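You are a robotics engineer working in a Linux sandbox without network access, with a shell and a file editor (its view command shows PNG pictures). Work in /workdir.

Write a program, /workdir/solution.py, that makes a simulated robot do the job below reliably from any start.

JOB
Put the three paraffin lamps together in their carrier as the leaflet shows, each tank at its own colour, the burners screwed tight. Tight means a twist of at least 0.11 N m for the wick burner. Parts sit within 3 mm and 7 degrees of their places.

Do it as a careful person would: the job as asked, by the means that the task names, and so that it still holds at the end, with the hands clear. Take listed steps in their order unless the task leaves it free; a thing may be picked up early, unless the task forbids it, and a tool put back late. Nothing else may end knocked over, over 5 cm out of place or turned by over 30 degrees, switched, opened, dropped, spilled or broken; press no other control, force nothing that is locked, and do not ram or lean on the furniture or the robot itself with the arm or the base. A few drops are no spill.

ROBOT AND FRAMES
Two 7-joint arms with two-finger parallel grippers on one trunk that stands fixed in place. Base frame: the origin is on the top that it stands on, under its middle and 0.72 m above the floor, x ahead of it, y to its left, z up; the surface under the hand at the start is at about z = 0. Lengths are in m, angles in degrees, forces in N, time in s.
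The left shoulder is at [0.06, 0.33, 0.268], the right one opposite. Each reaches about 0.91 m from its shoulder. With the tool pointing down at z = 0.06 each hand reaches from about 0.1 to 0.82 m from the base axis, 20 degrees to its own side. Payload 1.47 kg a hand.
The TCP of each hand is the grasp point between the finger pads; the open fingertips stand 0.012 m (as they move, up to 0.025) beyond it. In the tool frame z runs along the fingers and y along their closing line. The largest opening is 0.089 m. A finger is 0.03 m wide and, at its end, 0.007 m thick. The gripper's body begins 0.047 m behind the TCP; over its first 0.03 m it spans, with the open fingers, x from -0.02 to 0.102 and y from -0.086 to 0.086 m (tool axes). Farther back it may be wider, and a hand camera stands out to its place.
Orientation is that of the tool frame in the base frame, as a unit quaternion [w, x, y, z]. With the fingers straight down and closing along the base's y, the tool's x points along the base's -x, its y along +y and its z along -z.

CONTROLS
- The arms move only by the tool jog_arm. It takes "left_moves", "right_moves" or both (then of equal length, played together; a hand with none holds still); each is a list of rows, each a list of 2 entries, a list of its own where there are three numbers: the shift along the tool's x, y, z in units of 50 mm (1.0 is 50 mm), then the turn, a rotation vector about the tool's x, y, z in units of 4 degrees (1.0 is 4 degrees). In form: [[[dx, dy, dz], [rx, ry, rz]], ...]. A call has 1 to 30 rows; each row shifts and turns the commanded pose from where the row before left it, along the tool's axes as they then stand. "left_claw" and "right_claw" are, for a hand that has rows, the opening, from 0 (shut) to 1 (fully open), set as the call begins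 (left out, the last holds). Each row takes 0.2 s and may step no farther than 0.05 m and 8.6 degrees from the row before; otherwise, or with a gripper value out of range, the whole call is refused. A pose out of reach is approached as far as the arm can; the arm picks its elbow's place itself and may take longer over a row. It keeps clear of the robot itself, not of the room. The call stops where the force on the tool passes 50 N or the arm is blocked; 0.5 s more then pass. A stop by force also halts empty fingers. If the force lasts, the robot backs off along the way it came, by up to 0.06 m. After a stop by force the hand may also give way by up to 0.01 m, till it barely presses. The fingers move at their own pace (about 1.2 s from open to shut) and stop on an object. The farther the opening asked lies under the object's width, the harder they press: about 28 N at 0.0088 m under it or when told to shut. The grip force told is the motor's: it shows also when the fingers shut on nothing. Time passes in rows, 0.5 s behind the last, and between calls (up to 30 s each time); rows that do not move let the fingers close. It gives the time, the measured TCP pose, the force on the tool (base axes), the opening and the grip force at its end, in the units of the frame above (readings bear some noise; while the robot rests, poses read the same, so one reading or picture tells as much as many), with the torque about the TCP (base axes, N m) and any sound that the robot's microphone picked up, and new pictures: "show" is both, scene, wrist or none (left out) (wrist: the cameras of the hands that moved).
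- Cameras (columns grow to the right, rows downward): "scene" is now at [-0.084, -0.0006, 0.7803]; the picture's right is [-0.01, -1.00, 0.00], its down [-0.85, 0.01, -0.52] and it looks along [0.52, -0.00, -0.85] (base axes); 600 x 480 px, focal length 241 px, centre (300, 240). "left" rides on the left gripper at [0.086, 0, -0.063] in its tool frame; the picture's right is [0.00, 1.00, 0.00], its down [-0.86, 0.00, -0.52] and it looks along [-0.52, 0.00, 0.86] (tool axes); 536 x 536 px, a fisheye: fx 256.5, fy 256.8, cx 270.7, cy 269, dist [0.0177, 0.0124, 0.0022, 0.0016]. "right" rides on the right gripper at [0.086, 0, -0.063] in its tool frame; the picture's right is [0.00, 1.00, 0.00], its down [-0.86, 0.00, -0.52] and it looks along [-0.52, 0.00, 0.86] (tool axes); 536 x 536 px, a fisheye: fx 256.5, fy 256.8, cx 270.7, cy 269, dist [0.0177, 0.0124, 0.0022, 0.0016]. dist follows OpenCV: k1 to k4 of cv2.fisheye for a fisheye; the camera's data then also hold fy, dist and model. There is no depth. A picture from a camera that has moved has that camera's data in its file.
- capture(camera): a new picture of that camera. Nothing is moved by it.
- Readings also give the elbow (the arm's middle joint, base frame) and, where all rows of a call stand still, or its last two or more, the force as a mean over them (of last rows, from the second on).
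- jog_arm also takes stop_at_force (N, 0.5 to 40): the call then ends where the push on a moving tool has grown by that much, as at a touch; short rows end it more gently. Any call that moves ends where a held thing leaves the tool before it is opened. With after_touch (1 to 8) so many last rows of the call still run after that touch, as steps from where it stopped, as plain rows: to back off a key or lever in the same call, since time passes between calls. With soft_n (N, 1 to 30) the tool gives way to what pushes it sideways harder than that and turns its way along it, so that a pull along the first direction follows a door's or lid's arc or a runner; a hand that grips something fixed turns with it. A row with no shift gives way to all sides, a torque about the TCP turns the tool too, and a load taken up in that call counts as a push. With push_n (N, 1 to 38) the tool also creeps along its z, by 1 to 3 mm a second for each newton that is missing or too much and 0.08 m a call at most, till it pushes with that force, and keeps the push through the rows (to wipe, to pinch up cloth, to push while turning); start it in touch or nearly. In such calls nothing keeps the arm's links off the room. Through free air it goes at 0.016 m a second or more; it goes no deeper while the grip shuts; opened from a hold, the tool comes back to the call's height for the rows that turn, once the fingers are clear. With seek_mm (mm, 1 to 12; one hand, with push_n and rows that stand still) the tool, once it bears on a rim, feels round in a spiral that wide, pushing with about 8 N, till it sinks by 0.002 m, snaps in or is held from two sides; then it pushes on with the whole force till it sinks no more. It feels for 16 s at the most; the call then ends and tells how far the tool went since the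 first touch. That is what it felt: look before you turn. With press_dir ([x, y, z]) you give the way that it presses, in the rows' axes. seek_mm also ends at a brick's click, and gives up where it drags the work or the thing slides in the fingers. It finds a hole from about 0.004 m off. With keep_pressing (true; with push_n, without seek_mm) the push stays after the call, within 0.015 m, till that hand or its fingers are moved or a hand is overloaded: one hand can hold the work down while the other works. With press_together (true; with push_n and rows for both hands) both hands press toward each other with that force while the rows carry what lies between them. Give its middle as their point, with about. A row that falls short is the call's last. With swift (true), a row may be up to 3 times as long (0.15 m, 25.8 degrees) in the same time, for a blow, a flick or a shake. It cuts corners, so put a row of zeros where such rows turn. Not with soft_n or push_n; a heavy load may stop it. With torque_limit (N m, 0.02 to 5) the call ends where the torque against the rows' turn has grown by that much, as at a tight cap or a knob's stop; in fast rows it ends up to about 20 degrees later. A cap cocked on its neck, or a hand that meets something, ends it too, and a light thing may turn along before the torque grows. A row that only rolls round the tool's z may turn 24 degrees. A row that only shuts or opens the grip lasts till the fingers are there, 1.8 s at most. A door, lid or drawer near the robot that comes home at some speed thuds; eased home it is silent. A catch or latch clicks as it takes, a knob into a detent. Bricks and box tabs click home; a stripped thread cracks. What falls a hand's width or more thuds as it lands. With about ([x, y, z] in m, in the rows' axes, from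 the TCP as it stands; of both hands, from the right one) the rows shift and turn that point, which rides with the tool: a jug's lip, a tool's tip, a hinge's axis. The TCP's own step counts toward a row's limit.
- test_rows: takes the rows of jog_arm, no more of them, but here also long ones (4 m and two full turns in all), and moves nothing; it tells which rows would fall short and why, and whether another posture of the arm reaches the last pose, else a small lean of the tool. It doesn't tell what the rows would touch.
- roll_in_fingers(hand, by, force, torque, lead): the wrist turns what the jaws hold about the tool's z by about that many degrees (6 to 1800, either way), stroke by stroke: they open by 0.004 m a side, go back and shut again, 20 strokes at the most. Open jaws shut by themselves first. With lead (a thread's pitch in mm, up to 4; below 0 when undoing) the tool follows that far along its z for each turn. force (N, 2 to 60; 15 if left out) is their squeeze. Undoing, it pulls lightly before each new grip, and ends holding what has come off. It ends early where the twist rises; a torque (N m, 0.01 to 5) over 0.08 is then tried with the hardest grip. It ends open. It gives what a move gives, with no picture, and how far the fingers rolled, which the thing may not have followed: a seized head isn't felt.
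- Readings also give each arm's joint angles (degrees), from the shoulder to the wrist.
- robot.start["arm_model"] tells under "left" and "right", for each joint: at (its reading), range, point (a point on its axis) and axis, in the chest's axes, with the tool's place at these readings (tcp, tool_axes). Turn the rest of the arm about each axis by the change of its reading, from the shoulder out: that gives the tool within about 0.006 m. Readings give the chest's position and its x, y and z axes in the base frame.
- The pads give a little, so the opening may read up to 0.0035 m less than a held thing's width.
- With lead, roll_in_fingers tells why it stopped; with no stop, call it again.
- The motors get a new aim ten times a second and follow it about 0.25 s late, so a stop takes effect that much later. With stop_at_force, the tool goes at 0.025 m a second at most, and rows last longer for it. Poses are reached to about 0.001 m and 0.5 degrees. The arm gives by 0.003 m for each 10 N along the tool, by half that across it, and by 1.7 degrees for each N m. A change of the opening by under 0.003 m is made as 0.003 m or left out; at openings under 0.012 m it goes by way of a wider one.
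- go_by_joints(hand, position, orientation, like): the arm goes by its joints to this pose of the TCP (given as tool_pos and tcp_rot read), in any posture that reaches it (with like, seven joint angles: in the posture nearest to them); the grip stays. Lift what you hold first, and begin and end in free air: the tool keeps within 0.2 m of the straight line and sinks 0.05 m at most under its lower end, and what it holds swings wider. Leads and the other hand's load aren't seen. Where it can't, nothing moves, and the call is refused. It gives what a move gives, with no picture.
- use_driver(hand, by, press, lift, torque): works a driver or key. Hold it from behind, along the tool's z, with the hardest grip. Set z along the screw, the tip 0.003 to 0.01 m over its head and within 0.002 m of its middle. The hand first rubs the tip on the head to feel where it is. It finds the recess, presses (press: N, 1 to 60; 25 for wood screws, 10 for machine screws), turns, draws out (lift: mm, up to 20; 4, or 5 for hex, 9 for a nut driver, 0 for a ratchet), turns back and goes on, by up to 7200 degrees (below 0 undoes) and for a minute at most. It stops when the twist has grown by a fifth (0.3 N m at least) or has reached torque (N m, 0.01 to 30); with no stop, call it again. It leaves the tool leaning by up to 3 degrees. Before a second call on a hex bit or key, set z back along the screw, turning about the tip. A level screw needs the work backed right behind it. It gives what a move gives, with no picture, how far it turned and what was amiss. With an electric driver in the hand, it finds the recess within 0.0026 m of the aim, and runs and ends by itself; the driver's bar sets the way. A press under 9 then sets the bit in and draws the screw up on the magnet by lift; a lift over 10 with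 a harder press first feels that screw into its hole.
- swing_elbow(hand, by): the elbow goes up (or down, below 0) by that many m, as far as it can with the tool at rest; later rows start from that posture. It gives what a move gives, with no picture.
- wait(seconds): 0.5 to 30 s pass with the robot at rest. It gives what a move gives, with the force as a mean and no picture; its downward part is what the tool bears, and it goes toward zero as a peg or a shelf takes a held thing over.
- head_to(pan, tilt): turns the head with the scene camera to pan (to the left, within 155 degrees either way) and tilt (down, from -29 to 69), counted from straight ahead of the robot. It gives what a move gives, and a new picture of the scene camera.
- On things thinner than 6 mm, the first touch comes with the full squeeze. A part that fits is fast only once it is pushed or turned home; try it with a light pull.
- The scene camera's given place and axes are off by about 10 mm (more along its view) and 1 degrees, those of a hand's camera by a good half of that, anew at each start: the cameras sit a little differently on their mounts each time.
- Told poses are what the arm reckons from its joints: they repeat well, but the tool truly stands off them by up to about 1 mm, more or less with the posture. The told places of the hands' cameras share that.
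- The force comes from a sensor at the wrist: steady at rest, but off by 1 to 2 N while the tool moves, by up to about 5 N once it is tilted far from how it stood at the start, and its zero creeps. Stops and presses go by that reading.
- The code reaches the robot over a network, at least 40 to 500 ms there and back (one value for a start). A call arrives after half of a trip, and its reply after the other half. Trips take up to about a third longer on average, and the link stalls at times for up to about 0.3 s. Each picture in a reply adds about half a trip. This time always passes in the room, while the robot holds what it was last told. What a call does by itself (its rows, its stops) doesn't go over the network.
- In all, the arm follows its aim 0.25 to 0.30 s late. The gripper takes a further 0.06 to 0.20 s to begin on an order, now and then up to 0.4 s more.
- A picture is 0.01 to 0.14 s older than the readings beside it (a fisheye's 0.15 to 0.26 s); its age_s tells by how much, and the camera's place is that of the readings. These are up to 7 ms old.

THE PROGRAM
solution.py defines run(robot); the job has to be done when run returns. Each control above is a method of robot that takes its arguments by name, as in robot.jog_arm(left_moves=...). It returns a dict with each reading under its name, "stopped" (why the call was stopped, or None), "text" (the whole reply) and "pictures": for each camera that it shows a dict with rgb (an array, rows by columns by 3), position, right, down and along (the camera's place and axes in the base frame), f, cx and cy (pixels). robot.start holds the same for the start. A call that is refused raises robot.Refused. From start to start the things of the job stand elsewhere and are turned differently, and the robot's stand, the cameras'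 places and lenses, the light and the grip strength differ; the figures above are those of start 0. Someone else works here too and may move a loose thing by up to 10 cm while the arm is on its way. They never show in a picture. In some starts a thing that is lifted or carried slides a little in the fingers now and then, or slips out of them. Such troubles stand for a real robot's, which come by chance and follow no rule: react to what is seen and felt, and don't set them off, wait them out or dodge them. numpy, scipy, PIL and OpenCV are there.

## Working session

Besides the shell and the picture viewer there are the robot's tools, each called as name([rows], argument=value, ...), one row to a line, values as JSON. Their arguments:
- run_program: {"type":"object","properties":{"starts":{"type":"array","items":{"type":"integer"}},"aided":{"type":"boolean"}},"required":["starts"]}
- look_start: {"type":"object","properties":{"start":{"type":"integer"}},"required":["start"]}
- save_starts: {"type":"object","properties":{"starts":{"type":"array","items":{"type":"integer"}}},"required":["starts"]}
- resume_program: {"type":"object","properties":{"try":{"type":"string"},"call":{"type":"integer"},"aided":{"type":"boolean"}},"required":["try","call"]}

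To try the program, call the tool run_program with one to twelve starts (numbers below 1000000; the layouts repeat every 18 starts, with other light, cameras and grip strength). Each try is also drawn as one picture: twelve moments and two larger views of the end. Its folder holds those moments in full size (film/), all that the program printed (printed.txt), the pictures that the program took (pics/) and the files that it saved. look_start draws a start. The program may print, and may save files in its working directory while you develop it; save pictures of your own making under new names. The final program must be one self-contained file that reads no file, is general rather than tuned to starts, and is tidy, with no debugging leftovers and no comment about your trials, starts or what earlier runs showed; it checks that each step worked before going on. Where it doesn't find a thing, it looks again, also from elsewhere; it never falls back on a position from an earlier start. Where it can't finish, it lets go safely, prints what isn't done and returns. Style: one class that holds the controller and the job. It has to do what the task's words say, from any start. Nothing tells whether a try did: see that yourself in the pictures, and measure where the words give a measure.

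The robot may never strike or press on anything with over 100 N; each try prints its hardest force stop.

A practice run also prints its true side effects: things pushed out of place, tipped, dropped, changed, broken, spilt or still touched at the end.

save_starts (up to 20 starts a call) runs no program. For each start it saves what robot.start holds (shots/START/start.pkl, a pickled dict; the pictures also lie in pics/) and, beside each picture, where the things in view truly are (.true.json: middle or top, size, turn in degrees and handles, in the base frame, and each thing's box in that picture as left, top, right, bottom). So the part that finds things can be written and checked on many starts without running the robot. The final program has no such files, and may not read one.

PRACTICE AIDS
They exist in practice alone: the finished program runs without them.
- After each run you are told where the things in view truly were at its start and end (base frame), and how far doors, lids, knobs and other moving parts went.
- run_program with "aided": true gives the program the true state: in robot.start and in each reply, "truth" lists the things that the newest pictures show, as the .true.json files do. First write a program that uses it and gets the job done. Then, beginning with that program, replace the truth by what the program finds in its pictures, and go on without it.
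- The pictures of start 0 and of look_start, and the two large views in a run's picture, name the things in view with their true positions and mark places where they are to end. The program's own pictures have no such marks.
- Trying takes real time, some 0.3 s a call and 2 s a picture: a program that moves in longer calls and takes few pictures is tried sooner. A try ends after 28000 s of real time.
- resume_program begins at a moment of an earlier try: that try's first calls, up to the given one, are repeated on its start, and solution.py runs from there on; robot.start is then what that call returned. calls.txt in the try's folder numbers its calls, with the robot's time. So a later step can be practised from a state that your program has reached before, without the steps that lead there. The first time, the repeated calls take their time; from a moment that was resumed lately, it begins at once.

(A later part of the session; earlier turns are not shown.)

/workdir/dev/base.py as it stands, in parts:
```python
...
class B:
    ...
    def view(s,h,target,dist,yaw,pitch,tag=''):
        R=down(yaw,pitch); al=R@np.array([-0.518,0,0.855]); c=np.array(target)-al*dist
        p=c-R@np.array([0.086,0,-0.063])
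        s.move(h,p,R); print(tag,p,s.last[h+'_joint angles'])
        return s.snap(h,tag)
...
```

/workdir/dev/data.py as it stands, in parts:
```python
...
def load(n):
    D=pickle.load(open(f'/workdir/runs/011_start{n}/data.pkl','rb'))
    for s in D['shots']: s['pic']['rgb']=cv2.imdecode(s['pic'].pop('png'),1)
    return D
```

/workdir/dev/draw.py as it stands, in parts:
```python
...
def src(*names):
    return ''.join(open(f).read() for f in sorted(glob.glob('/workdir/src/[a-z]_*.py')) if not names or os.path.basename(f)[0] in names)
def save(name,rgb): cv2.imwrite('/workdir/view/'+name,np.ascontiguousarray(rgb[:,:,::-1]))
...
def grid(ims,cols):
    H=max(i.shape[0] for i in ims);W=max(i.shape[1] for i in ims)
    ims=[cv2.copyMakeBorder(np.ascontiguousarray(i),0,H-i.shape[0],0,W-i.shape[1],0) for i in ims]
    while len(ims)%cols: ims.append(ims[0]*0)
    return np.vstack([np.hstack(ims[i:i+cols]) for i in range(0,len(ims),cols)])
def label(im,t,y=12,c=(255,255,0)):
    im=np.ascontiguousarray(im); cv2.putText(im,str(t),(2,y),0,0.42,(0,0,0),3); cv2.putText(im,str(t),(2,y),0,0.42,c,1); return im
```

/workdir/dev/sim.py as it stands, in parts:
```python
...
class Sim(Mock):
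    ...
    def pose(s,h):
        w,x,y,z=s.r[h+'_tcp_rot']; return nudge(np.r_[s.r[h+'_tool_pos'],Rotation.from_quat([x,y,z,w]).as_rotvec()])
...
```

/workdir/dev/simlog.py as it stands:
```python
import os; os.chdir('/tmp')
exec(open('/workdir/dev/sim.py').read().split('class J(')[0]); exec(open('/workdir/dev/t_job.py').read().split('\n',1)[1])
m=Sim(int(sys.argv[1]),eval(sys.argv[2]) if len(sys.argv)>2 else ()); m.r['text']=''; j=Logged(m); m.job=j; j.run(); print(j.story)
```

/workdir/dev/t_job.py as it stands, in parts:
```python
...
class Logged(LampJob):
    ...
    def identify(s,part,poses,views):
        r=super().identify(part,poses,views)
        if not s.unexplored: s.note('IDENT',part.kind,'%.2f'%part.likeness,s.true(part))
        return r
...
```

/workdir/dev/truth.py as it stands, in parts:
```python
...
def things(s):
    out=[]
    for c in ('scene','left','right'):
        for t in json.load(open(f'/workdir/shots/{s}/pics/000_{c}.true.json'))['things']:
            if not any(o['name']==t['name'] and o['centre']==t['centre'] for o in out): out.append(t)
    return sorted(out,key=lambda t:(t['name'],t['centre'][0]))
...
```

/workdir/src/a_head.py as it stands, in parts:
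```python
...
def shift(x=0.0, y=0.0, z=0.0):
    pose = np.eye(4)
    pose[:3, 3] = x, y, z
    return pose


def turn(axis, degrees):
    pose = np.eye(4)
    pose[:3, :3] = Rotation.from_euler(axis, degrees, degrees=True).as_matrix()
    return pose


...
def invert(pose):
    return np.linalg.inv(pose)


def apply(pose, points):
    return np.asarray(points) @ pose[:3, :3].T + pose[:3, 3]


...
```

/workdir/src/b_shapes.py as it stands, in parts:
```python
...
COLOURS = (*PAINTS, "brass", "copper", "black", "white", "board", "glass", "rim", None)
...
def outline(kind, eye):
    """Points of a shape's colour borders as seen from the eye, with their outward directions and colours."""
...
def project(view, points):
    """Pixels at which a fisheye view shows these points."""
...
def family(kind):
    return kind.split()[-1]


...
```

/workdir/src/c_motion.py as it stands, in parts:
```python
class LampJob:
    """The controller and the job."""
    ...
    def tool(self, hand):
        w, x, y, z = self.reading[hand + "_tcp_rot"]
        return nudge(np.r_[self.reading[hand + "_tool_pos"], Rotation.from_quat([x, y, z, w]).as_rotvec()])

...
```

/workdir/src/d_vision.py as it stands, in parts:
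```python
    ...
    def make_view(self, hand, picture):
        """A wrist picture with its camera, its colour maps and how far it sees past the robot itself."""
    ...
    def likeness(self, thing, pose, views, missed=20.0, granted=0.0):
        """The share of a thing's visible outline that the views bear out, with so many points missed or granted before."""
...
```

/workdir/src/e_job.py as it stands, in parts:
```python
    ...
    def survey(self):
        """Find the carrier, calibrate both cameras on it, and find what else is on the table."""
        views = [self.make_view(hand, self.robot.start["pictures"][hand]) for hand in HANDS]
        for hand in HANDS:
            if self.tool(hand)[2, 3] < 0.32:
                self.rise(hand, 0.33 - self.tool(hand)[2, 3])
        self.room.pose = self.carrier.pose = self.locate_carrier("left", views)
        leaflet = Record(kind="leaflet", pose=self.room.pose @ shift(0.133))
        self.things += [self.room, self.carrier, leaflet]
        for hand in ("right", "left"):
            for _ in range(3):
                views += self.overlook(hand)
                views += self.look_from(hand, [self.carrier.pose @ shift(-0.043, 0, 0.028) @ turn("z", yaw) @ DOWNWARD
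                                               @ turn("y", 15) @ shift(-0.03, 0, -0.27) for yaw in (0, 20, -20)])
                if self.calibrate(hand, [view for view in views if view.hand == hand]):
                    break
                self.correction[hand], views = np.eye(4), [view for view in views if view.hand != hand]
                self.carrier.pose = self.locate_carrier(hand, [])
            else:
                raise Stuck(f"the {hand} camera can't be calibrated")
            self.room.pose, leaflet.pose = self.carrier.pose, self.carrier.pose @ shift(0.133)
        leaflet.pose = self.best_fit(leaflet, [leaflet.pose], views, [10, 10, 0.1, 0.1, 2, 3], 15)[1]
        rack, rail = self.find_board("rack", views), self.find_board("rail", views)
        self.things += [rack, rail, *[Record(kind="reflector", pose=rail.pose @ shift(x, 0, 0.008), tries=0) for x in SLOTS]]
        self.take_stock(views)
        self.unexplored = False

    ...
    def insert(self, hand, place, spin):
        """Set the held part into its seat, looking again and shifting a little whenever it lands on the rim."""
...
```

View /workdir/runs/013_start36/film.png

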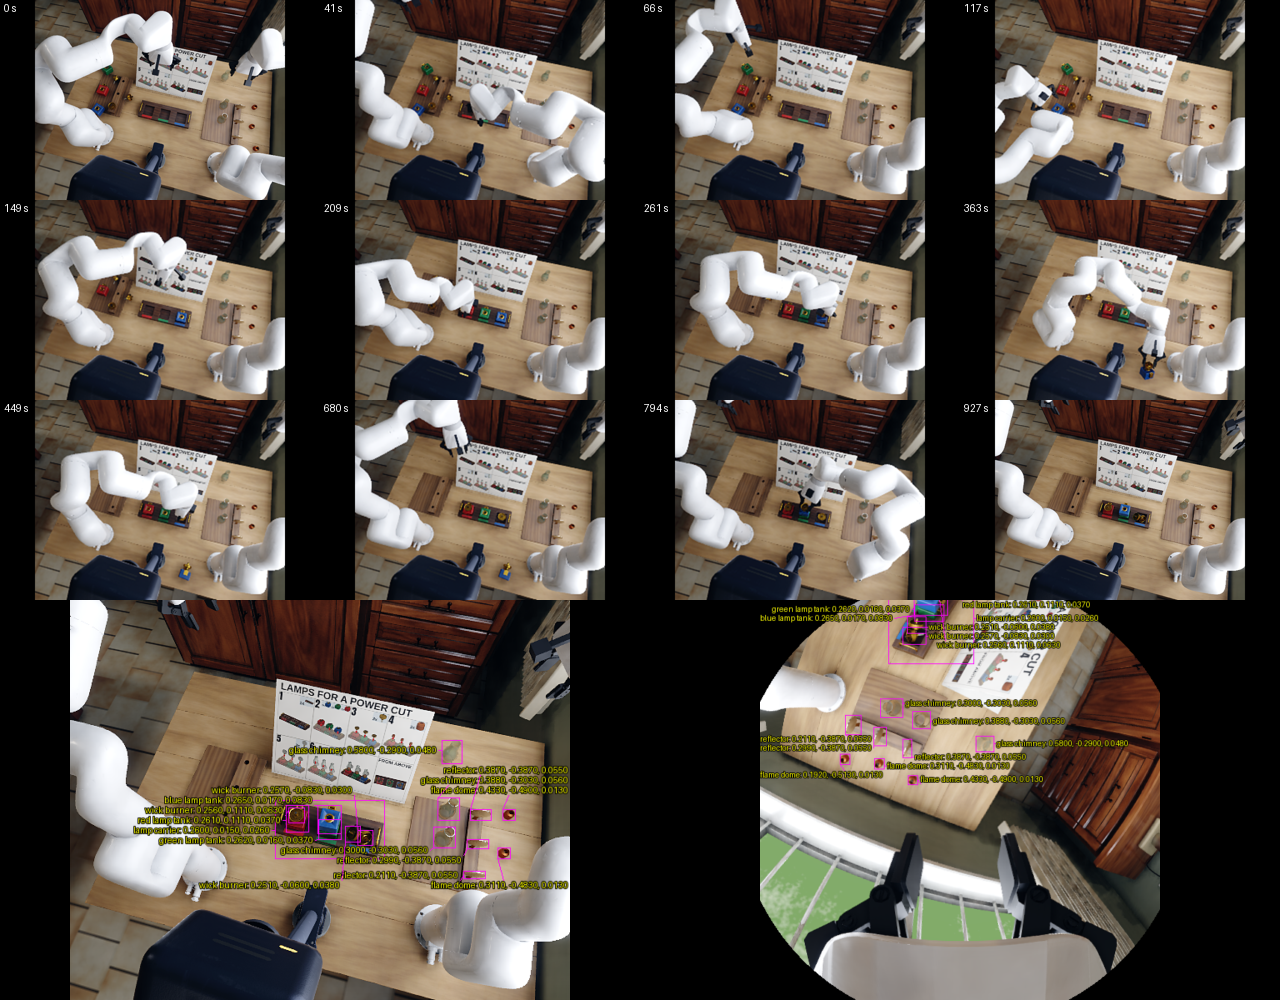

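```bash
cd /workdir; cat > dev/lg.sh <<'E'
#!/bin/bash
# usage: lg.sh run from to [all]
f=$(ls -d /workdir/runs/$1*)/log.txt
awk -v a=$2 -v b=$3 '/^  [0-9]+ [0-9.]+ /{n=$1} n>=a&&n<=b' $f | sed -e 's/true-est/t-e/g; s/ | reading-view.*//; s/; the commanded pose.*//; s/the push on the tool grew by as much as was asked.*/TOUCH/; s/  */ /g' | { [ -z "$4" ] && grep -v '^ [0-9]* [0-9.]* ' || cat; } | cut -c1-${W:-230}
E
chmod +x dev/lg.sh; echo 39; dev/lg.sh 013_start39 250 263 all; echo 50; dev/lg.sh 013_start50 245 277;  echo 51; dev/lg.sh 013_start51 296 358
```

```text
39
 250 704.9 jog_ r [0.2848, 0.2143, 0.1222] [67, 29, 1, 96, -1, 55, -24] w 0.0033 F [-0.5, -0.3, 1.3] {'stop_at_force': 5} stopped in row 3 (right hand): the force on the tool changed by as much as was asked
LOWER reflector gap 1.2 off [0.3 0.8] t-e [-0.1 -0.8 -0.7] tilt 0/0.4 yaw -88/-88.2
 251 706.0 jog_ r [0.2848, 0.2143, 0.122] [67, 29, 1, 96, -1, 55, -24] w 0.0129 F [-0.5, 0.3, 0.5] {'right_claw': 0.149} 
 252 708.1 jog_ r [0.2854, 0.2145, 0.1805] [66, 25, 2, 92, -1, 63, -24] w 0.0129 F [-0.4, 0.0, 0.4] 
 253 709.1 jog_ r [0.2853, 0.2146, 0.1808] [66, 25, 2, 92, -1, 63, -24] w 0.0129 F [-0.4, 0.0, 0.4] {'show': 'wrist'} 
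CONFIRM red reflector True [-0.4 -0.0 0.0]<-0.0 -0.0 0.1> like 0.19 t-e [-0.1 -0.1 0.5] tilt 0/0.0 yaw -88/-88.6
INSTALL green reflector 709.1
PLAN reflector [ 0.3 -0.287 0.074] tilt 0 ('right', 'pitch', 0, 'cost 4.4', True, True) cpu 0.0
 254 711.1 go_b r [0.3511, -0.0448, 0.2573] [22, -15, 17, 127, 13, 66, -3] w 0.0129 F [-0.2, -0.1, 0.9] 
 255 713.0 go_b r [0.2916, -0.2824, 0.1703] [-21, -54, 31, 163, 27, 69, 18] w 0.0129 F [-0.2, 0.5, 0.3] 
 256 714.0 jog_ r [0.2917, -0.2824, 0.1712] [-21, -54, 31, 163, 26, 69, 18] w 0.0129 F [-0.4, 0.2, 0.2] {'show': 'wrist'} 
 257 717.3 go_b r [0.3007, -0.2873, 0.1526] [-13, -46, 24, 165, 20, 60, -96] w 0.0129 F [-0.5, 0.0, 0.4] 
 258 718.2 jog_ r [0.3005, -0.2873, 0.1524] [-13, -46, 24, 165, 20, 60, -96] w 0.0129 F [-0.6, 0.1, 0.5] {'right_claw': 0.146, 'show': 'wrist'} 
IDENT reflector 0.46 t-e [-0.3 -0.2 -0.3] tilt 0/0.3 yaw -91/-90.8
PLAN reflector [ 0.296 -0.287 0.075] tilt 0 ('right', 'pitch', 0, 'cost 4.1', True, True) cpu 0.0
 259 721.5 jog_ r [0.2962, -0.2864, 0.0931] [-11, -38, 27, 171, 23, 46, -95] w 0.0129 F [-0.5, 0.4, 0.6] {'stop_at_force': 8} 
 260 723.0 jog_ r [0.2965, -0.2865, 0.0932] [-11, -38, 27, 171, 23, 46, -95] w 0.0033 F [0.7, 0.1, 0.7] {'right_claw': 0.0} 
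GRASP True 0.0033 [-0.1 0.0 -0.0]<0.0 -0.1 0.0> t-e [-0.2 -0.5 0.3] tilt 0/0.2 yaw -91/-90.9
 261 724.6 jog_ r [0.2957, -0.2864, 0.1634] [-13, -49, 23, 164, 19, 64, -95] w 0.0 F [-0.4, 0.2, 0.6] stopped in row 3 (right hand): the held thing left the tool
** STOPPED 261 jog_arm stopped in row 3 (right hand): the held thing left the tool; the comma
 262 726.5 jog_ r [0.2958, -0.2863, 0.1633] [-13, -49, 23, 164, 19, 64, -95] w 0.0597 F [-0.4, 0.3, 0.6] {'right_claw': 0.674} 
** SEARCH 262 {'reflector': 1}
 263 728.2 go_b r [0.3009, -0.2945, 0.2202] [-22, -53, 25, 156, 20, 75, -132] w 0.0597 F [-0.4, 0.2, 0.4] 
50
IDENT reflector 0.46 t-e [1.2 -1.5 0.5] tilt 1/0.6 yaw -90/-90.8
PLAN reflector [ 0.436 -0.436 0.074] tilt 1 ('right', 'pitch', 0, 'cost 2.8', True, True) cpu 0.0
GRASP True 0.0032 [-0.3 0.0 0.2]<0.0 -0.1 0.0> t-e [-1.4 -0.2 -0.5] tilt 1/0.9 yaw -91/-91.0
BASE red tank True [0.4 0.1 -0.0]<0.0 0.0 0.1> like 0.26 t-e [0.4 -0.7 -0.0] tilt 0/0.0 yaw -90/-89.6
HELD reflector prior: t-e [-2.4 -0.1 -1.0] tilt 1/0.1 yaw -90/-89.8 | moved [0.0 -0.0 0.0] foot [0.0 -0.0 0.0] like 0.04
LOWER reflector gap -0.1 off [-0.0 0.9] t-e [-0.4 -1.8 0.6] tilt 1/0.2 yaw -90/-89.8
CONFIRM red reflector True [-0.2 0.0 -0.0]<0.0 -0.0 0.0> like 0.19 t-e [2.7 -1.9 -0.5] tilt 5/0.0 yaw -90/-89.6
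INSTALL green reflector 716.8
PLAN reflector [ 0.351 -0.437 0.074] tilt 0 ('right', 'pitch', 0, 'cost 3.2', True, True) cpu 0.0
IDENT reflector 0.39 t-e [1.5 -2.1 -0.2] tilt 0/2.6 yaw -90/-90.8
PLAN reflector [ 0.346 -0.435 0.075] tilt 3 ('right', 'pitch', 0, 'cost 2.8', True, True) cpu 0.0
GRASP True 0.0032 [-0.1 0.0 0.7]<0.0 -0.0 0.0> t-e [-2.1 -0.2 0.2] tilt 2/2.4 yaw -91/-90.9
BASE green tank True [0.1 0.4 -0.0]<0.0 0.0 0.1> like 0.30 t-e [-0.0 -1.0 0.0] tilt 0/0.0 yaw -89/-89.9
HELD reflector prior: t-e [-3.8 -0.5 -0.1] tilt 1/0.1 yaw -90/-90.1 | moved [-0.0 0.0 -0.0] foot [-0.0 0.0 -0.0] like 0.05
LOWER reflector gap 0.1 off [-0.0 0.9] t-e [-0.7 -2.9 0.4] tilt 1/0.1 yaw -90/-90.2
CONFIRM green reflector True [0.3 -0.0 0.0]<-0.0 -0.0 -0.0> like 0.19 t-e [-0.7 -2.1 0.5] tilt 0/0.0 yaw -90/-89.9
INSTALL blue reflector 742.4
PLAN reflector [ 0.263 -0.437 0.074] tilt 0 ('right', 'pitch', 0, 'cost 4.0', True, True) cpu 0.1
IDENT reflector 0.23 t-e [-4.3 3.2 0.4] tilt 2/3.5 yaw -91/-87.6
** SEARCH 277 {'reflector': 1}
51
INSTALL blue dome 813.6
PLAN dome [ 0.064 -0.615 0.011] tilt 0 ('right', 'pitch', 0, 'cost 7.2', True, True) cpu 0.6
IDENT dome 0.80 t-e [0.8 -0.5 0.5] tilt 0/0.0 yaw 41/-90.0
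PLAN dome [ 0.063 -0.616 0.012] tilt 0 ('right', 'pitch', 0, 'cost 7.0', True, True) cpu 0.6
GRASP True 0.0265 [0.2 0.0 -0.4]<-0.0 -0.0 0.0> t-e [0.5 0.3 -0.5] tilt 0/0.2 yaw 40/-90.2
BASE burner True [-0.2 0.2 -0.0]<0.0 0.0 0.0> like 0.46 t-e [0.9 -0.4 -0.0] tilt 0/0.0 yaw -87/-89.6
HELD dome prior: t-e [1.1 0.2 -0.4] tilt 0/0.1 yaw 161/30.1 | moved [0.1 0.1 0.3] foot [0.1 0.1 0.3] like 0.32
LOWER dome gap -0.2 off [-0.1 -0.0] t-e [0.0 0.6 0.7] tilt 0/0.2 yaw 160/30.1
CONFIRM blue dome True [-0.2 0.8 -0.0]<-0.0 0.0 120.0> like 0.55 t-e [-0.1 0.6 0.5] tilt 0/0.0 yaw 160/-89.6
INSTALL red reflector 842.6
PLAN reflector [ 0.212 -0.587 0.074] tilt 0 ('right', 'pitch', 0, 'cost 3.5', True, True) cpu 0.1
IDENT reflector 0.52 t-e [2.2 0.1 1.4] tilt 1/0.3 yaw -90/-89.2
PLAN reflector [ 0.209 -0.587 0.074] tilt 0 ('right', 'pitch', 0, 'cost 3.0', True, True) cpu 0.0
GRASP True 0.0031 [0.1 0.0 0.1]<0.0 -0.1 0.0> t-e [-0.1 0.5 -1.4] tilt 0/0.4 yaw -89/-89.4
BASE red tank True [-0.6 0.4 -0.0]<0.0 0.0 0.2> like 0.38 t-e [0.7 -0.3 -0.0] tilt 0/0.0 yaw -89/-89.3
HELD reflector prior: t-e [-0.1 0.8 -1.2] tilt 1/0.3 yaw 91/-269.6 | moved [-0.0 0.0 -0.1] foot [-0.0 0.0 -0.1] like 0.08
LOWER reflector gap -0.8 off [0.3 0.2] t-e [-0.1 -0.6 1.2] tilt 0/0.3 yaw 91/-269.6
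CONFIRM red reflector True [0.0 -0.1 0.0]<-0.0 0.0 180.0> like 0.24 t-e [0.0 -0.6 0.5] tilt 0/0.0 yaw 91/-89.3
INSTALL green reflector 871.5
PLAN reflector [ 0.3 -0.587 0.074] tilt 0 ('right', 'pitch', 0, 'cost 3.2', True, True) cpu 0.0
IDENT reflector 0.44 t-e [3.4 1.6 1.1] tilt 0/3.2 yaw -90/-88.9
PLAN reflector [ 0.295 -0.588 0.074] tilt 3 ('right', 'pitch', 0, 'cost 3.0', True, True) cpu 0.0
GRASP True 0.0031 [-0.3 0.0 -0.2]<0.0 -0.3 0.0> t-e [-1.6 0.2 -1.2] tilt 2/2.9 yaw -89/-89.1
BASE green tank True [-0.5 0.6 0.0]<0.0 0.0 -0.0> like 0.38 t-e [0.7 1.0 0.0] tilt 0/0.1 yaw -90/-89.7
HELD reflector prior: t-e [-0.7 -1.2 -0.6] tilt 1/0.2 yaw -89/-89.4 | moved [0.0 0.0 0.0] foot [0.0 0.0 0.0] like 0.20
LOWER reflector gap 14.6 off [-1.0 0.1] t-e [-0.1 1.6 0.9] tilt 0/0.2 yaw -90/-89.9
** rim 342 reflector 15
BASE green tank True [-0.4 0.5 0.0]<0.0 0.0 -0.0> like 0.37 t-e [0.1 0.5 0.0] tilt 0/0.1 yaw -90/-89.7
HELD reflector prior: t-e [-0.6 -0.2 -1.1] tilt 0/0.1 yaw -90/-90.0 | moved [-0.0 0.0 -0.0] foot [-0.0 0.0 -0.0] like 0.22
LOWER reflector gap 13.9 off [0.3 -0.9] t-e [-0.0 1.1 0.6] tilt 0/0.2 yaw -89/-89.4
** rim 346 reflector 14
BASE green tank True [0.2 -0.0 0.0]<0.0 0.0 -0.1> like 0.39 t-e [-0.0 0.5 0.0] tilt 0/0.1 yaw -90/-89.8
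HELD reflector prior: t-e [-0.4 -1.0 -1.3] tilt 0/0.1 yaw -89/-89.4 | moved [-0.0 0.0 -0.0] foot [-0.0 0.0 -0.0] like 0.23
LOWER reflector gap -0.8 off [0.6 0.4] t-e [0.6 1.1 1.3] tilt 0/0.1 yaw -90/-89.9
CONFIRM green reflector True [0.2 -0.1 -0.0]<-0.0 -0.0 -0.0> like 0.48 t-e [1.3 0.4 0.5] tilt 0/0.0 yaw -90/-89.8
INSTALL blue reflector 910.3
PLAN reflector [ 0.388 -0.587 0.074] tilt 0 ('right', 'pitch', 0, 'cost 3.6', True, True) cpu 0.1
IDENT reflector 0.10 t-e [-5.9 -6.3 2.0] tilt 5/10.4 yaw -90/-95.5
** SEARCH 358 {'reflector': 1}
```

```bash
cd /workdir; dev/lg.sh 013_start51 333 358 all | cut -c1-170; ls runs/013_start51/pics | tail -5; cat dev/draw.py; cat dev/mock.py | head -30
```

```text
 333 882.3 jog_ r [0.3003, -0.5866, 0.1522] [-42, -17, -5, 148, -2, 49, 45] w 0.0129 F [-0.4, -1.0, 0.0] {'right_claw': 0.146, 'show': 'wrist'} 
IDENT reflector 0.44 t-e [3.4 1.6 1.1] tilt 0/3.2 yaw -90/-88.9
PLAN reflector [ 0.295 -0.588 0.074] tilt 3 ('right', 'pitch', 0, 'cost 3.0', True, True) cpu 0.0
 334 885.6 jog_ r [0.2956, -0.5881, 0.0914] [-42, -8, -5, 151, -6, 39, 47] w 0.0129 F [-0.3, -1.2, 0.2] {'stop_at_force': 8} 
 335 887.1 jog_ r [0.296, -0.5884, 0.0916] [-42, -8, -5, 151, -5, 39, 47] w 0.0031 F [1.1, -1.6, 0.1] {'right_claw': 0.0} 
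GRASP True 0.0031 [-0.3 0.0 -0.2]<0.0 -0.3 0.0> t-e [-1.6 0.2 -1.2] tilt 2/2.9 yaw -89/-89.1
 336 888.5 jog_ r [0.2956, -0.5882, 0.1636] [-42, -17, -4, 146, -5, 53, 46] w 0.0031 F [-0.2, -1.2, -0.4] 
 337 889.7 go_b r [0.3188, -0.5597, 0.2324] [-33, -23, -6, 138, -6, 66, 36] w 0.0031 F [-0.1, -1.5, -0.6] 
 338 891.5 go_b r [0.3668, -0.3541, 0.1974] [1, -30, -4, 150, -4, 61, 80] w 0.0031 F [-0.1, -1.2, -0.4] 
 339 893.4 go_b r [0.2874, -0.1854, 0.1586] [34, -37, -1, 161, -1, 56, 123] w 0.0031 F [-0.2, -1.2, -0.3] 
 340 894.3 jog_ r [0.2873, -0.1855, 0.1584] [34, -37, -1, 161, -1, 56, 123] w 0.0031 F [-0.2, -1.1, -0.3] {'show': 'wrist'} 
BASE green tank True [-0.5 0.6 0.0]<0.0 0.0 -0.0> like 0.38 t-e [0.7 1.0 0.0] tilt 0/0.1 yaw -90/-89.7
HELD reflector prior: t-e [-0.7 -1.2 -0.6] tilt 1/0.2 yaw -89/-89.4 | moved [0.0 0.0 0.0] foot [0.0 0.0 0.0] like 0.20
 341 895.4 jog_ r [0.2872, -0.1857, 0.1442] [33, -35, -1, 162, -1, 53, 123] w 0.0031 F [-0.2, -0.9, -0.2] 
 342 897.0 jog_ r [0.2862, -0.1848, 0.1349] [33, -34, 0, 163, -1, 51, 123] w 0.0031 F [-0.2, -2.4, 0.2] {'stop_at_force': 5} stopped in row 3 (right hand): the force on t
LOWER reflector gap 14.6 off [-1.0 0.1] t-e [-0.1 1.6 0.9] tilt 0/0.2 yaw -90/-89.9
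** rim 342 reflector 15
 343 898.0 jog_ r [0.2861, -0.1846, 0.1532] [33, -36, 0, 161, 0, 55, 123] w 0.0031 F [-0.4, -1.0, -0.5] 
 344 898.9 jog_ r [0.2862, -0.1846, 0.153] [33, -36, 0, 161, 0, 55, 123] w 0.0031 F [-0.3, -0.9, -0.6] {'show': 'wrist'} 
BASE green tank True [-0.4 0.5 0.0]<0.0 0.0 -0.0> like 0.37 t-e [0.1 0.5 0.0] tilt 0/0.1 yaw -90/-89.7
HELD reflector prior: t-e [-0.6 -0.2 -1.1] tilt 0/0.1 yaw -90/-90.0 | moved [-0.0 0.0 -0.0] foot [-0.0 0.0 -0.0] like 0.22
 345 900.0 jog_ r [0.2869, -0.1847, 0.1442] [33, -35, 0, 163, 0, 52, 123] w 0.0031 F [-0.2, -0.8, -0.2] 
 346 901.6 jog_ r [0.2872, -0.1853, 0.1342] [33, -33, 0, 163, 0, 50, 122] w 0.0031 F [-0.2, -1.6, -0.4] {'stop_at_force': 5} stopped in row 3 (right hand): the force on t
LOWER reflector gap 13.9 off [0.3 -0.9] t-e [-0.0 1.1 0.6] tilt 0/0.2 yaw -89/-89.4
** rim 346 reflector 14
 347 902.5 jog_ r [0.2869, -0.1852, 0.1541] [33, -36, 0, 161, 0, 55, 122] w 0.0031 F [0.1, -0.8, -0.4] 
 348 903.5 jog_ r [0.2867, -0.1853, 0.1536] [33, -36, 0, 161, 0, 55, 122] w 0.0031 F [-0.2, -1.1, -0.6] {'show': 'wrist'} 
BASE green tank True [0.2 -0.0 0.0]<0.0 0.0 -0.1> like 0.39 t-e [-0.0 0.5 0.0] tilt 0/0.1 yaw -90/-89.8
HELD reflector prior: t-e [-0.4 -1.0 -1.3] tilt 0/0.1 yaw -89/-89.4 | moved [-0.0 0.0 -0.0] foot [-0.0 0.0 -0.0] like 0.23
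 349 904.6 jog_ r [0.2868, -0.1853, 0.1438] [32, -35, 0, 162, 0, 53, 123] w 0.0031 F [0.0, -1.1, -0.4] 
 350 906.9 jog_ r [0.2875, -0.1855, 0.1195] [32, -31, 1, 165, 0, 47, 122] w 0.0031 F [-0.1, -0.9, 1.1] {'stop_at_force': 5} stopped in row 3 (right hand): the force on th
LOWER reflector gap -0.8 off [0.6 0.4] t-e [0.6 1.1 1.3] tilt 0/0.1 yaw -90/-89.9
 351 908.0 jog_ r [0.2871, -0.1857, 0.1191] [32, -31, 1, 165, 0, 47, 122] w 0.0129 F [-0.2, -1.1, -0.1] {'right_claw': 0.147} 
 352 909.3 jog_ r [0.2867, -0.1858, 0.1794] [31, -39, 1, 158, 1, 60, 122] w 0.0129 F [-0.2, -1.1, -0.3] 
 353 910.3 jog_ r [0.2869, -0.1858, 0.1791] [31, -39, 1, 158, 1, 60, 122] w 0.0129 F [-0.2, -1.2, -0.1] {'show': 'wrist'} 
CONFIRM green reflector True [0.2 -0.1 -0.0]<-0.0 -0.0 -0.0> like 0.48 t-e [1.3 0.4 0.5] tilt 0/0.0 yaw -90/-89.8
INSTALL blue reflector 910.3
PLAN reflector [ 0.388 -0.587 0.074] tilt 0 ('right', 'pitch', 0, 'cost 3.6', True, True) cpu 0.1
 354 912.2 go_b r [0.4049, -0.3449, 0.1873] [-4, -21, 2, 145, 1, 57, 132] w 0.0129 F [-0.1, -0.9, -0.3] 
 355 913.7 go_b r [0.3973, -0.5876, 0.1709] [-35, -4, -2, 132, 0, 53, 143] w 0.0129 F [-0.4, -1.1, -0.4] 
 356 914.6 jog_ r [0.398, -0.5868, 0.1707] [-35, -4, -2, 132, 0, 53, 143] w 0.0129 F [-0.5, -0.9, -0.1] {'show': 'wrist'} 
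 357 917.5 go_b r [0.3882, -0.5872, 0.1524] [-32, -4, -6, 135, -1, 50, 52] w 0.0129 F [0.0, -0.9, 0.0] 
 358 918.5 jog_ r [0.3882, -0.587, 0.1523] [-32, -4, -6, 135, -1, 50, 52] w 0.0129 F [-0.1, -0.9, -0.1] {'right_claw': 0.146, 'show': 'wrist'} 
IDENT reflector 0.10 t-e [-5.9 -6.3 2.0] tilt 5/10.4 yaw -90/-95.5
** SEARCH 358 {'reflector': 1}
501_left.png
504_left.json
504_left.png
510_left.json
510_left.png
import pickle,glob,json,sys,os
import numpy as np, cv2
np.set_printoptions(precision=4,suppress=True,linewidth=200)
def src(*names):
    return ''.join(open(f).read() for f in sorted(glob.glob('/workdir/src/[a-z]_*.py')) if not names or os.path.basename(f)[0] in names)
def save(name,rgb): cv2.imwrite('/workdir/view/'+name,np.ascontiguousarray(rgb[:,:,::-1]))
def wire(s):
    if s.round:
        a=np.linspace(0,2*np.pi,40); L=[np.c_[np.cos(a)*s.half[0],np.sin(a)*s.half[0],np.full(40,z)] for z in(-s.half[2],s.half[2])]
    else:
        L=[];t=np.linspace(-1,1,30)
        for k in range(3):
            for a in(-1,1):
                for b in(-1,1): L.append(np.roll(np.c_[t,np.full(30,a),np.full(30,b)],k,1)*s.half)
    return [l@s.pose[:3,:3].T+s.pose[:3,3] for l in L]
def grid(ims,cols):
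    H=max(i.shape[0] for i in ims);W=max(i.shape[1] for i in ims)
    ims=[cv2.copyMakeBorder(np.ascontiguousarray(i),0,H-i.shape[0],0,W-i.shape[1],0) for i in ims]
    while len(ims)%cols: ims.append(ims[0]*0)
    return np.vstack([np.hstack(ims[i:i+cols]) for i in range(0,len(ims),cols)])
def label(im,t,y=12,c=(255,255,0)):
    im=np.ascontiguousarray(im); cv2.putText(im,str(t),(2,y),0,0.42,(0,0,0),3); cv2.putText(im,str(t),(2,y),0,0.42,c,1); return im
import pickle,numpy as np
from scipy.spatial.transform import Rotation
class Mock:
    class Refused(Exception): pass
    def __init__(s,n):
        s.start=pickle.load(open(f'/workdir/shots/{n}/start.pkl','rb')); s.r={k:v for k,v in s.start.items() if k!='pictures'}; s.n=0
    def go_by_joints(s,hand,position,orientation,like):
        s.n+=1; s.r=dict(s.r); s.r[hand+'_tool_pos']=position; s.r[hand+'_tcp_rot']=orientation; s.r[hand+'_joint angles']=np.round(like,1).tolist(); return s.r
    def jog_arm(s,**k):
        s.n+=1; s.r=dict(s.r)
        for h in('left','right'):
            if h+'_claw' in k: s.r[h+'_gripper_width']=k[h+'_claw']*0.089
            if h+'_moves' not in k: continue
            T=s.job.tool(h); q=s.job.joints(h)[None]
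            for d,r in k[h+'_moves']:
                M=np.eye(4); M[:3,3]=np.array(d)*0.05; M[:3,:3]=Rotation.from_rotvec(np.array(r)*4,degrees=True).as_matrix(); T=T@M; q,_=s.job.solve(s.job.arms[h],T[None],q,6)
            x,y,z,w=Rotation.from_matrix(T[:3,:3]).as_quat(); s.r[h+'_tool_pos']=T[:3,3].tolist(); s.r[h+'_tcp_rot']=[w,x,y,z]; s.r[h+'_joint angles']=np.degrees(q[0]).round(1).tolist()
        return s.r
    def capture(s,camera): return {'pictures':{camera:dict(rgb=np.zeros((2,2,3),np.uint8))}}
```

```bash
cd /workdir; cat dev/truth.py | head -40; ls runs/013_start51/pics | head -12 | tr '\n' ' '; python - <<'E'
import pickle,glob
f=open('runs/013_start51/snaps.pkl','rb'); L=[]
try:
    while 1: L.append(pickle.load(f))
except EOFError: pass
print(len(L),len(glob.glob('runs/013_start51/pics/*.png')),[s['call'] for s in L[1:8]], [s['call'] for s in L[-3:]])
print(L[-30]['truth'][:3]); print(L[-30]['stack'],L[-30]['pic'].keys())
E
```

```text
import json,glob
def things(s):
    out=[]
    for c in ('scene','left','right'):
        for t in json.load(open(f'/workdir/shots/{s}/pics/000_{c}.true.json'))['things']:
            if not any(o['name']==t['name'] and o['centre']==t['centre'] for o in out): out.append(t)
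    return sorted(out,key=lambda t:(t['name'],t['centre'][0]))
if __name__=='__main__':
    import pickle
    for s in range(18):
        d=pickle.load(open(f'/workdir/shots/{s}/start.pkl','rb'))
        print('==',s,d['left_tool_pos'],d['right_tool_pos'],d.get('head pan, tilt'))
        for t in things(s):
            print('  ',t['name'][:12].ljust(12),t['centre'],t['yaw'],t['tilt'], {k:v for k,v in t.items() if k not in('name','centre','yaw','tilt','box','size','foot_top_z')} or '')
000_left.json 000_left.png 000_right.json 000_right.png 000_scene.json 000_scene.png 008_right.json 008_right.png 012_right.json 012_right.png 014_right.json 014_right.png 129 131 [6, 9, 11, 13, 16, 18, 21] [452, 455, 461]
[{'name': 'lamp carrier', 'centre': [0.26, -0.185, 0.026], 'size': [0.3, 0.1, 0.052], 'yaw': -90.0, 'tilt': 0, 'foot_top_z': [0.0, 0.052]}, {'name': 'red lamp tank', 'centre': [0.261, -0.089, 0.037], 'size': [0.054, 0.064, 0.046], 'yaw': -89.0, 'tilt': 0, 'foot_top_z': [0.014, 0.06]}, {'name': 'flame dome', 'centre': [0.256, -0.089, 0.084], 'size': [0.027, 0.027, 0.025], 'yaw': -48.0, 'tilt': 0, 'foot_top_z': [0.071, 0.096]}]
['inspect', 'search', 'search', 'overlook', 'look_from', 'look'] dict_keys(['position', 'right', 'down', 'along', 'f', 'cx', 'cy', 'fy', 'dist', 'model', 'age_s'])
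```

```bash
cd /workdir; cat > dev/replay.py <<'E'
import sys; sys.path.insert(0,'/workdir/dev')
from draw import *
import copy,types
exec(src(),globals())
CEN=dict(tank=[.0053,0,.023],burner=[0,0,.03],dome=[0,0,.0125],chimney=[0,0,.048],reflector=[0,0,.0465],carrier=[0,0,.026])
def kind_of(t):
    n=t['name']
    if 'rail' in n or 'rack' in n or 'board' in n: return None
    return n.split()[0]+' tank' if 'tank' in n else 'burner' if 'wick' in n else 'dome' if 'dome' in n else 'chimney' if 'glass' in n else 'reflector' if 'reflector' in n else 'carrier' if 'carrier' in n else None
def mm(v): return '['+' '.join('%.1f'%(x*1e3) for x in v)+']'
def six(d): return mm(d[:3,3])+'<'+' '.join('%.1f'%x for x in Rotation.from_matrix(d[:3,:3]).as_rotvec(degrees=True))+'>'
class Run:
    def __init__(s,name):
        s.dir=glob.glob(f'/workdir/runs/{name}')[0]; f=open(s.dir+'/snaps.pkl','rb'); L=[]
        try:
            while 1: L.append(pickle.load(f))
        except EOFError: pass
        s.start=L[0]; s.snaps=L[1:]; P=[p for p in sorted(glob.glob(s.dir+'/pics/*.png')) if not os.path.basename(p).startswith('000')]
        for a,p in zip(s.snaps,P): a['file']=p
        s.by={a['call']:a for a in s.snaps}; s.j=None
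    def rgb(s,c): return cv2.imread(s.by[c]['file'])[:,:,::-1].copy()
    def job(s,c):
        a=s.by[c]
        if s.j is None:
            class R:
                start=s.start
                class Refused(Exception): pass
            s.j=LampJob(R())
        j=s.j; j.reading=a['reading']; j.things=[Record(**t) for t in copy.deepcopy(a['things'])]; j.correction=dict(a['correction']); j.unexplored=False
        j.held={h:(j.things[i[0]] if i else None) for h,i in a['held'].items()}
        for t in j.things:
            if t.kind in('room','carrier'): setattr(j,t.kind,t)
        return j
    def view(s,c):
        a=s.by[c]; j=s.j; r=j.reading; j.reading=a['reading']; v=j.make_view(a['hand'],dict(a['pic'],rgb=s.rgb(c))); j.reading=r; return v
    def truth(s,c,kind,near=None):
        T=[t for t in s.by[c]['truth'] if kind_of(t)==kind]
        return T if near is None else min(T,key=lambda t:np.linalg.norm(np.array(t['centre'])-near)) if T else None
def true_pose(t):
    k=family(kind_of(t)); return shift(*t['centre'])@turn('z',t['yaw']+90)@shift(*-np.array(CEN[k]))
def crop(view,point,half=0.05,size=300,draw=(),job=None,maps=None):
    c=project(view,np.asarray(point)); r=half/np.linalg.norm(point-view.pose[:3,3])*view.focal[0]; k=size/2/r
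    M=np.array([[k,0,size/2-k*c[0]],[0,k,size/2-k*c[1]]]); base=view.rgb if maps is None else np.dstack([view.maps[COLOURS.index(m)] for m in maps])
    im=cv2.warpAffine(base,M,(size,size),flags=cv2.INTER_CUBIC)
    for kind,pose,col in draw:
        p,o,_=outline(kind,apply(invert(pose),view.pose[:3,3])); px=project(view,apply(pose,p))@M[:,:2].T+M[:,2]
        for x,y in px: cv2.circle(im,(int(round(x)),int(round(y))),1,col,-1)
    return im
E
python - <<'E'
exec(open('/workdir/dev/replay.py').read())
ims=[]
for name,calls in (('013_start51',(331,333,356,358)),('013_start50',None),('013_start39',(256,258))):
    R=Run(name)
    if calls is None: calls=[a['call'] for a in R.snaps if 255<a['call']<278 and 'approach' in a['stack'] and 'search' not in a['stack']][-4:]
    for c in calls:
        j=R.job(c); v=R.view(c); t=R.truth(c,'reflector',v.tool[:3,3]); P=true_pose(t)
        ims.append(label(crop(v,apply(P,[0,0,.05]),.06,320,[('reflector',P,(255,0,0))]),f'{name[4:]} {c}'))
R=Run('013_start51')
for c in (340,353):
    j=R.job(c); v=R.view(c); t=R.truth(c,'reflector',v.tool[:3,3]); P=true_pose(t)
    ims.append(label(crop(v,apply(P,[0,0,.04]),.06,320),f'{name[4:]} {c}'))
save('a.png',grid(ims,4))
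E
```

```text
(no output)
```

View /workdir/view/a.png

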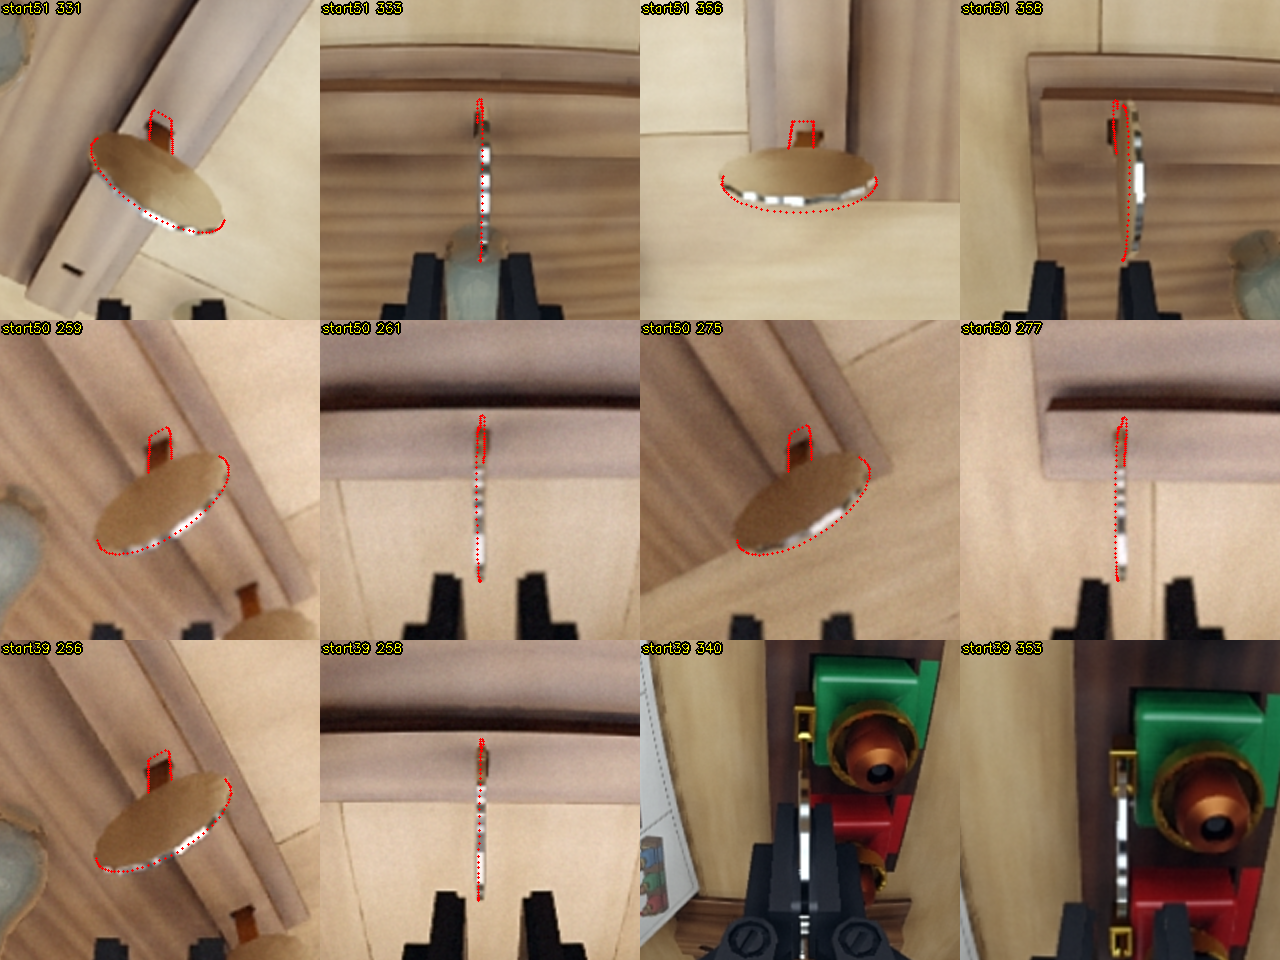

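```bash
cd /workdir; export OMP_NUM_THREADS=1 OPENBLAS_NUM_THREADS=1; cat > dev/refl1.py <<'E'
exec(open('/workdir/dev/replay.py').read())
ims=[]
for name,calls in (('013_start51',(331,333)),('013_start50',(259,261)),('013_start50',(275,277))):
    R=Run(name); j=R.job(calls[1]); V=[R.view(c) for c in calls]; part=min([t for t in j.things if t.kind=='reflector'],key=lambda t:np.linalg.norm(t.pose[:3,3]-V[1].tool[:3,3]))
    P0=part.pose; j.identify(part,[P0],V); P=true_pose(R.truth(calls[1],'reflector',V[1].tool[:3,3]))
    print(six(invert(P)@P0),six(invert(P)@part.pose),part.likeness,j.likeness(part,P,V))
    for v in V:
        at=apply(P,[0,0,.05])
        ims.append(crop(v,at,.045,320,[('reflector',part.pose,(255,0,0))])); ims.append(crop(v,at,.045,320,maps=('brass','rim','black')))
save('a.png',grid(ims,4))
E
python dev/refl1.py
```

```text
[3.0 0.1 -0.5]<-0.0 0.0 0.0> [-6.0 -2.2 -1.1]<-0.7 3.1 1.2> 0.44392684828999723 0.26839850250732594
[4.2 0.1 -0.5]<-0.0 0.0 0.1> [-3.5 3.0 0.3]<1.0 2.4 -0.8> 0.3909888697655355 0.30272192734638786
[7.3 -2.0 -0.5]<-0.0 0.0 1.1> [6.5 -1.3 -0.3]<2.2 -2.7 3.5> 0.23438293537861069 0.0962263071103648
```

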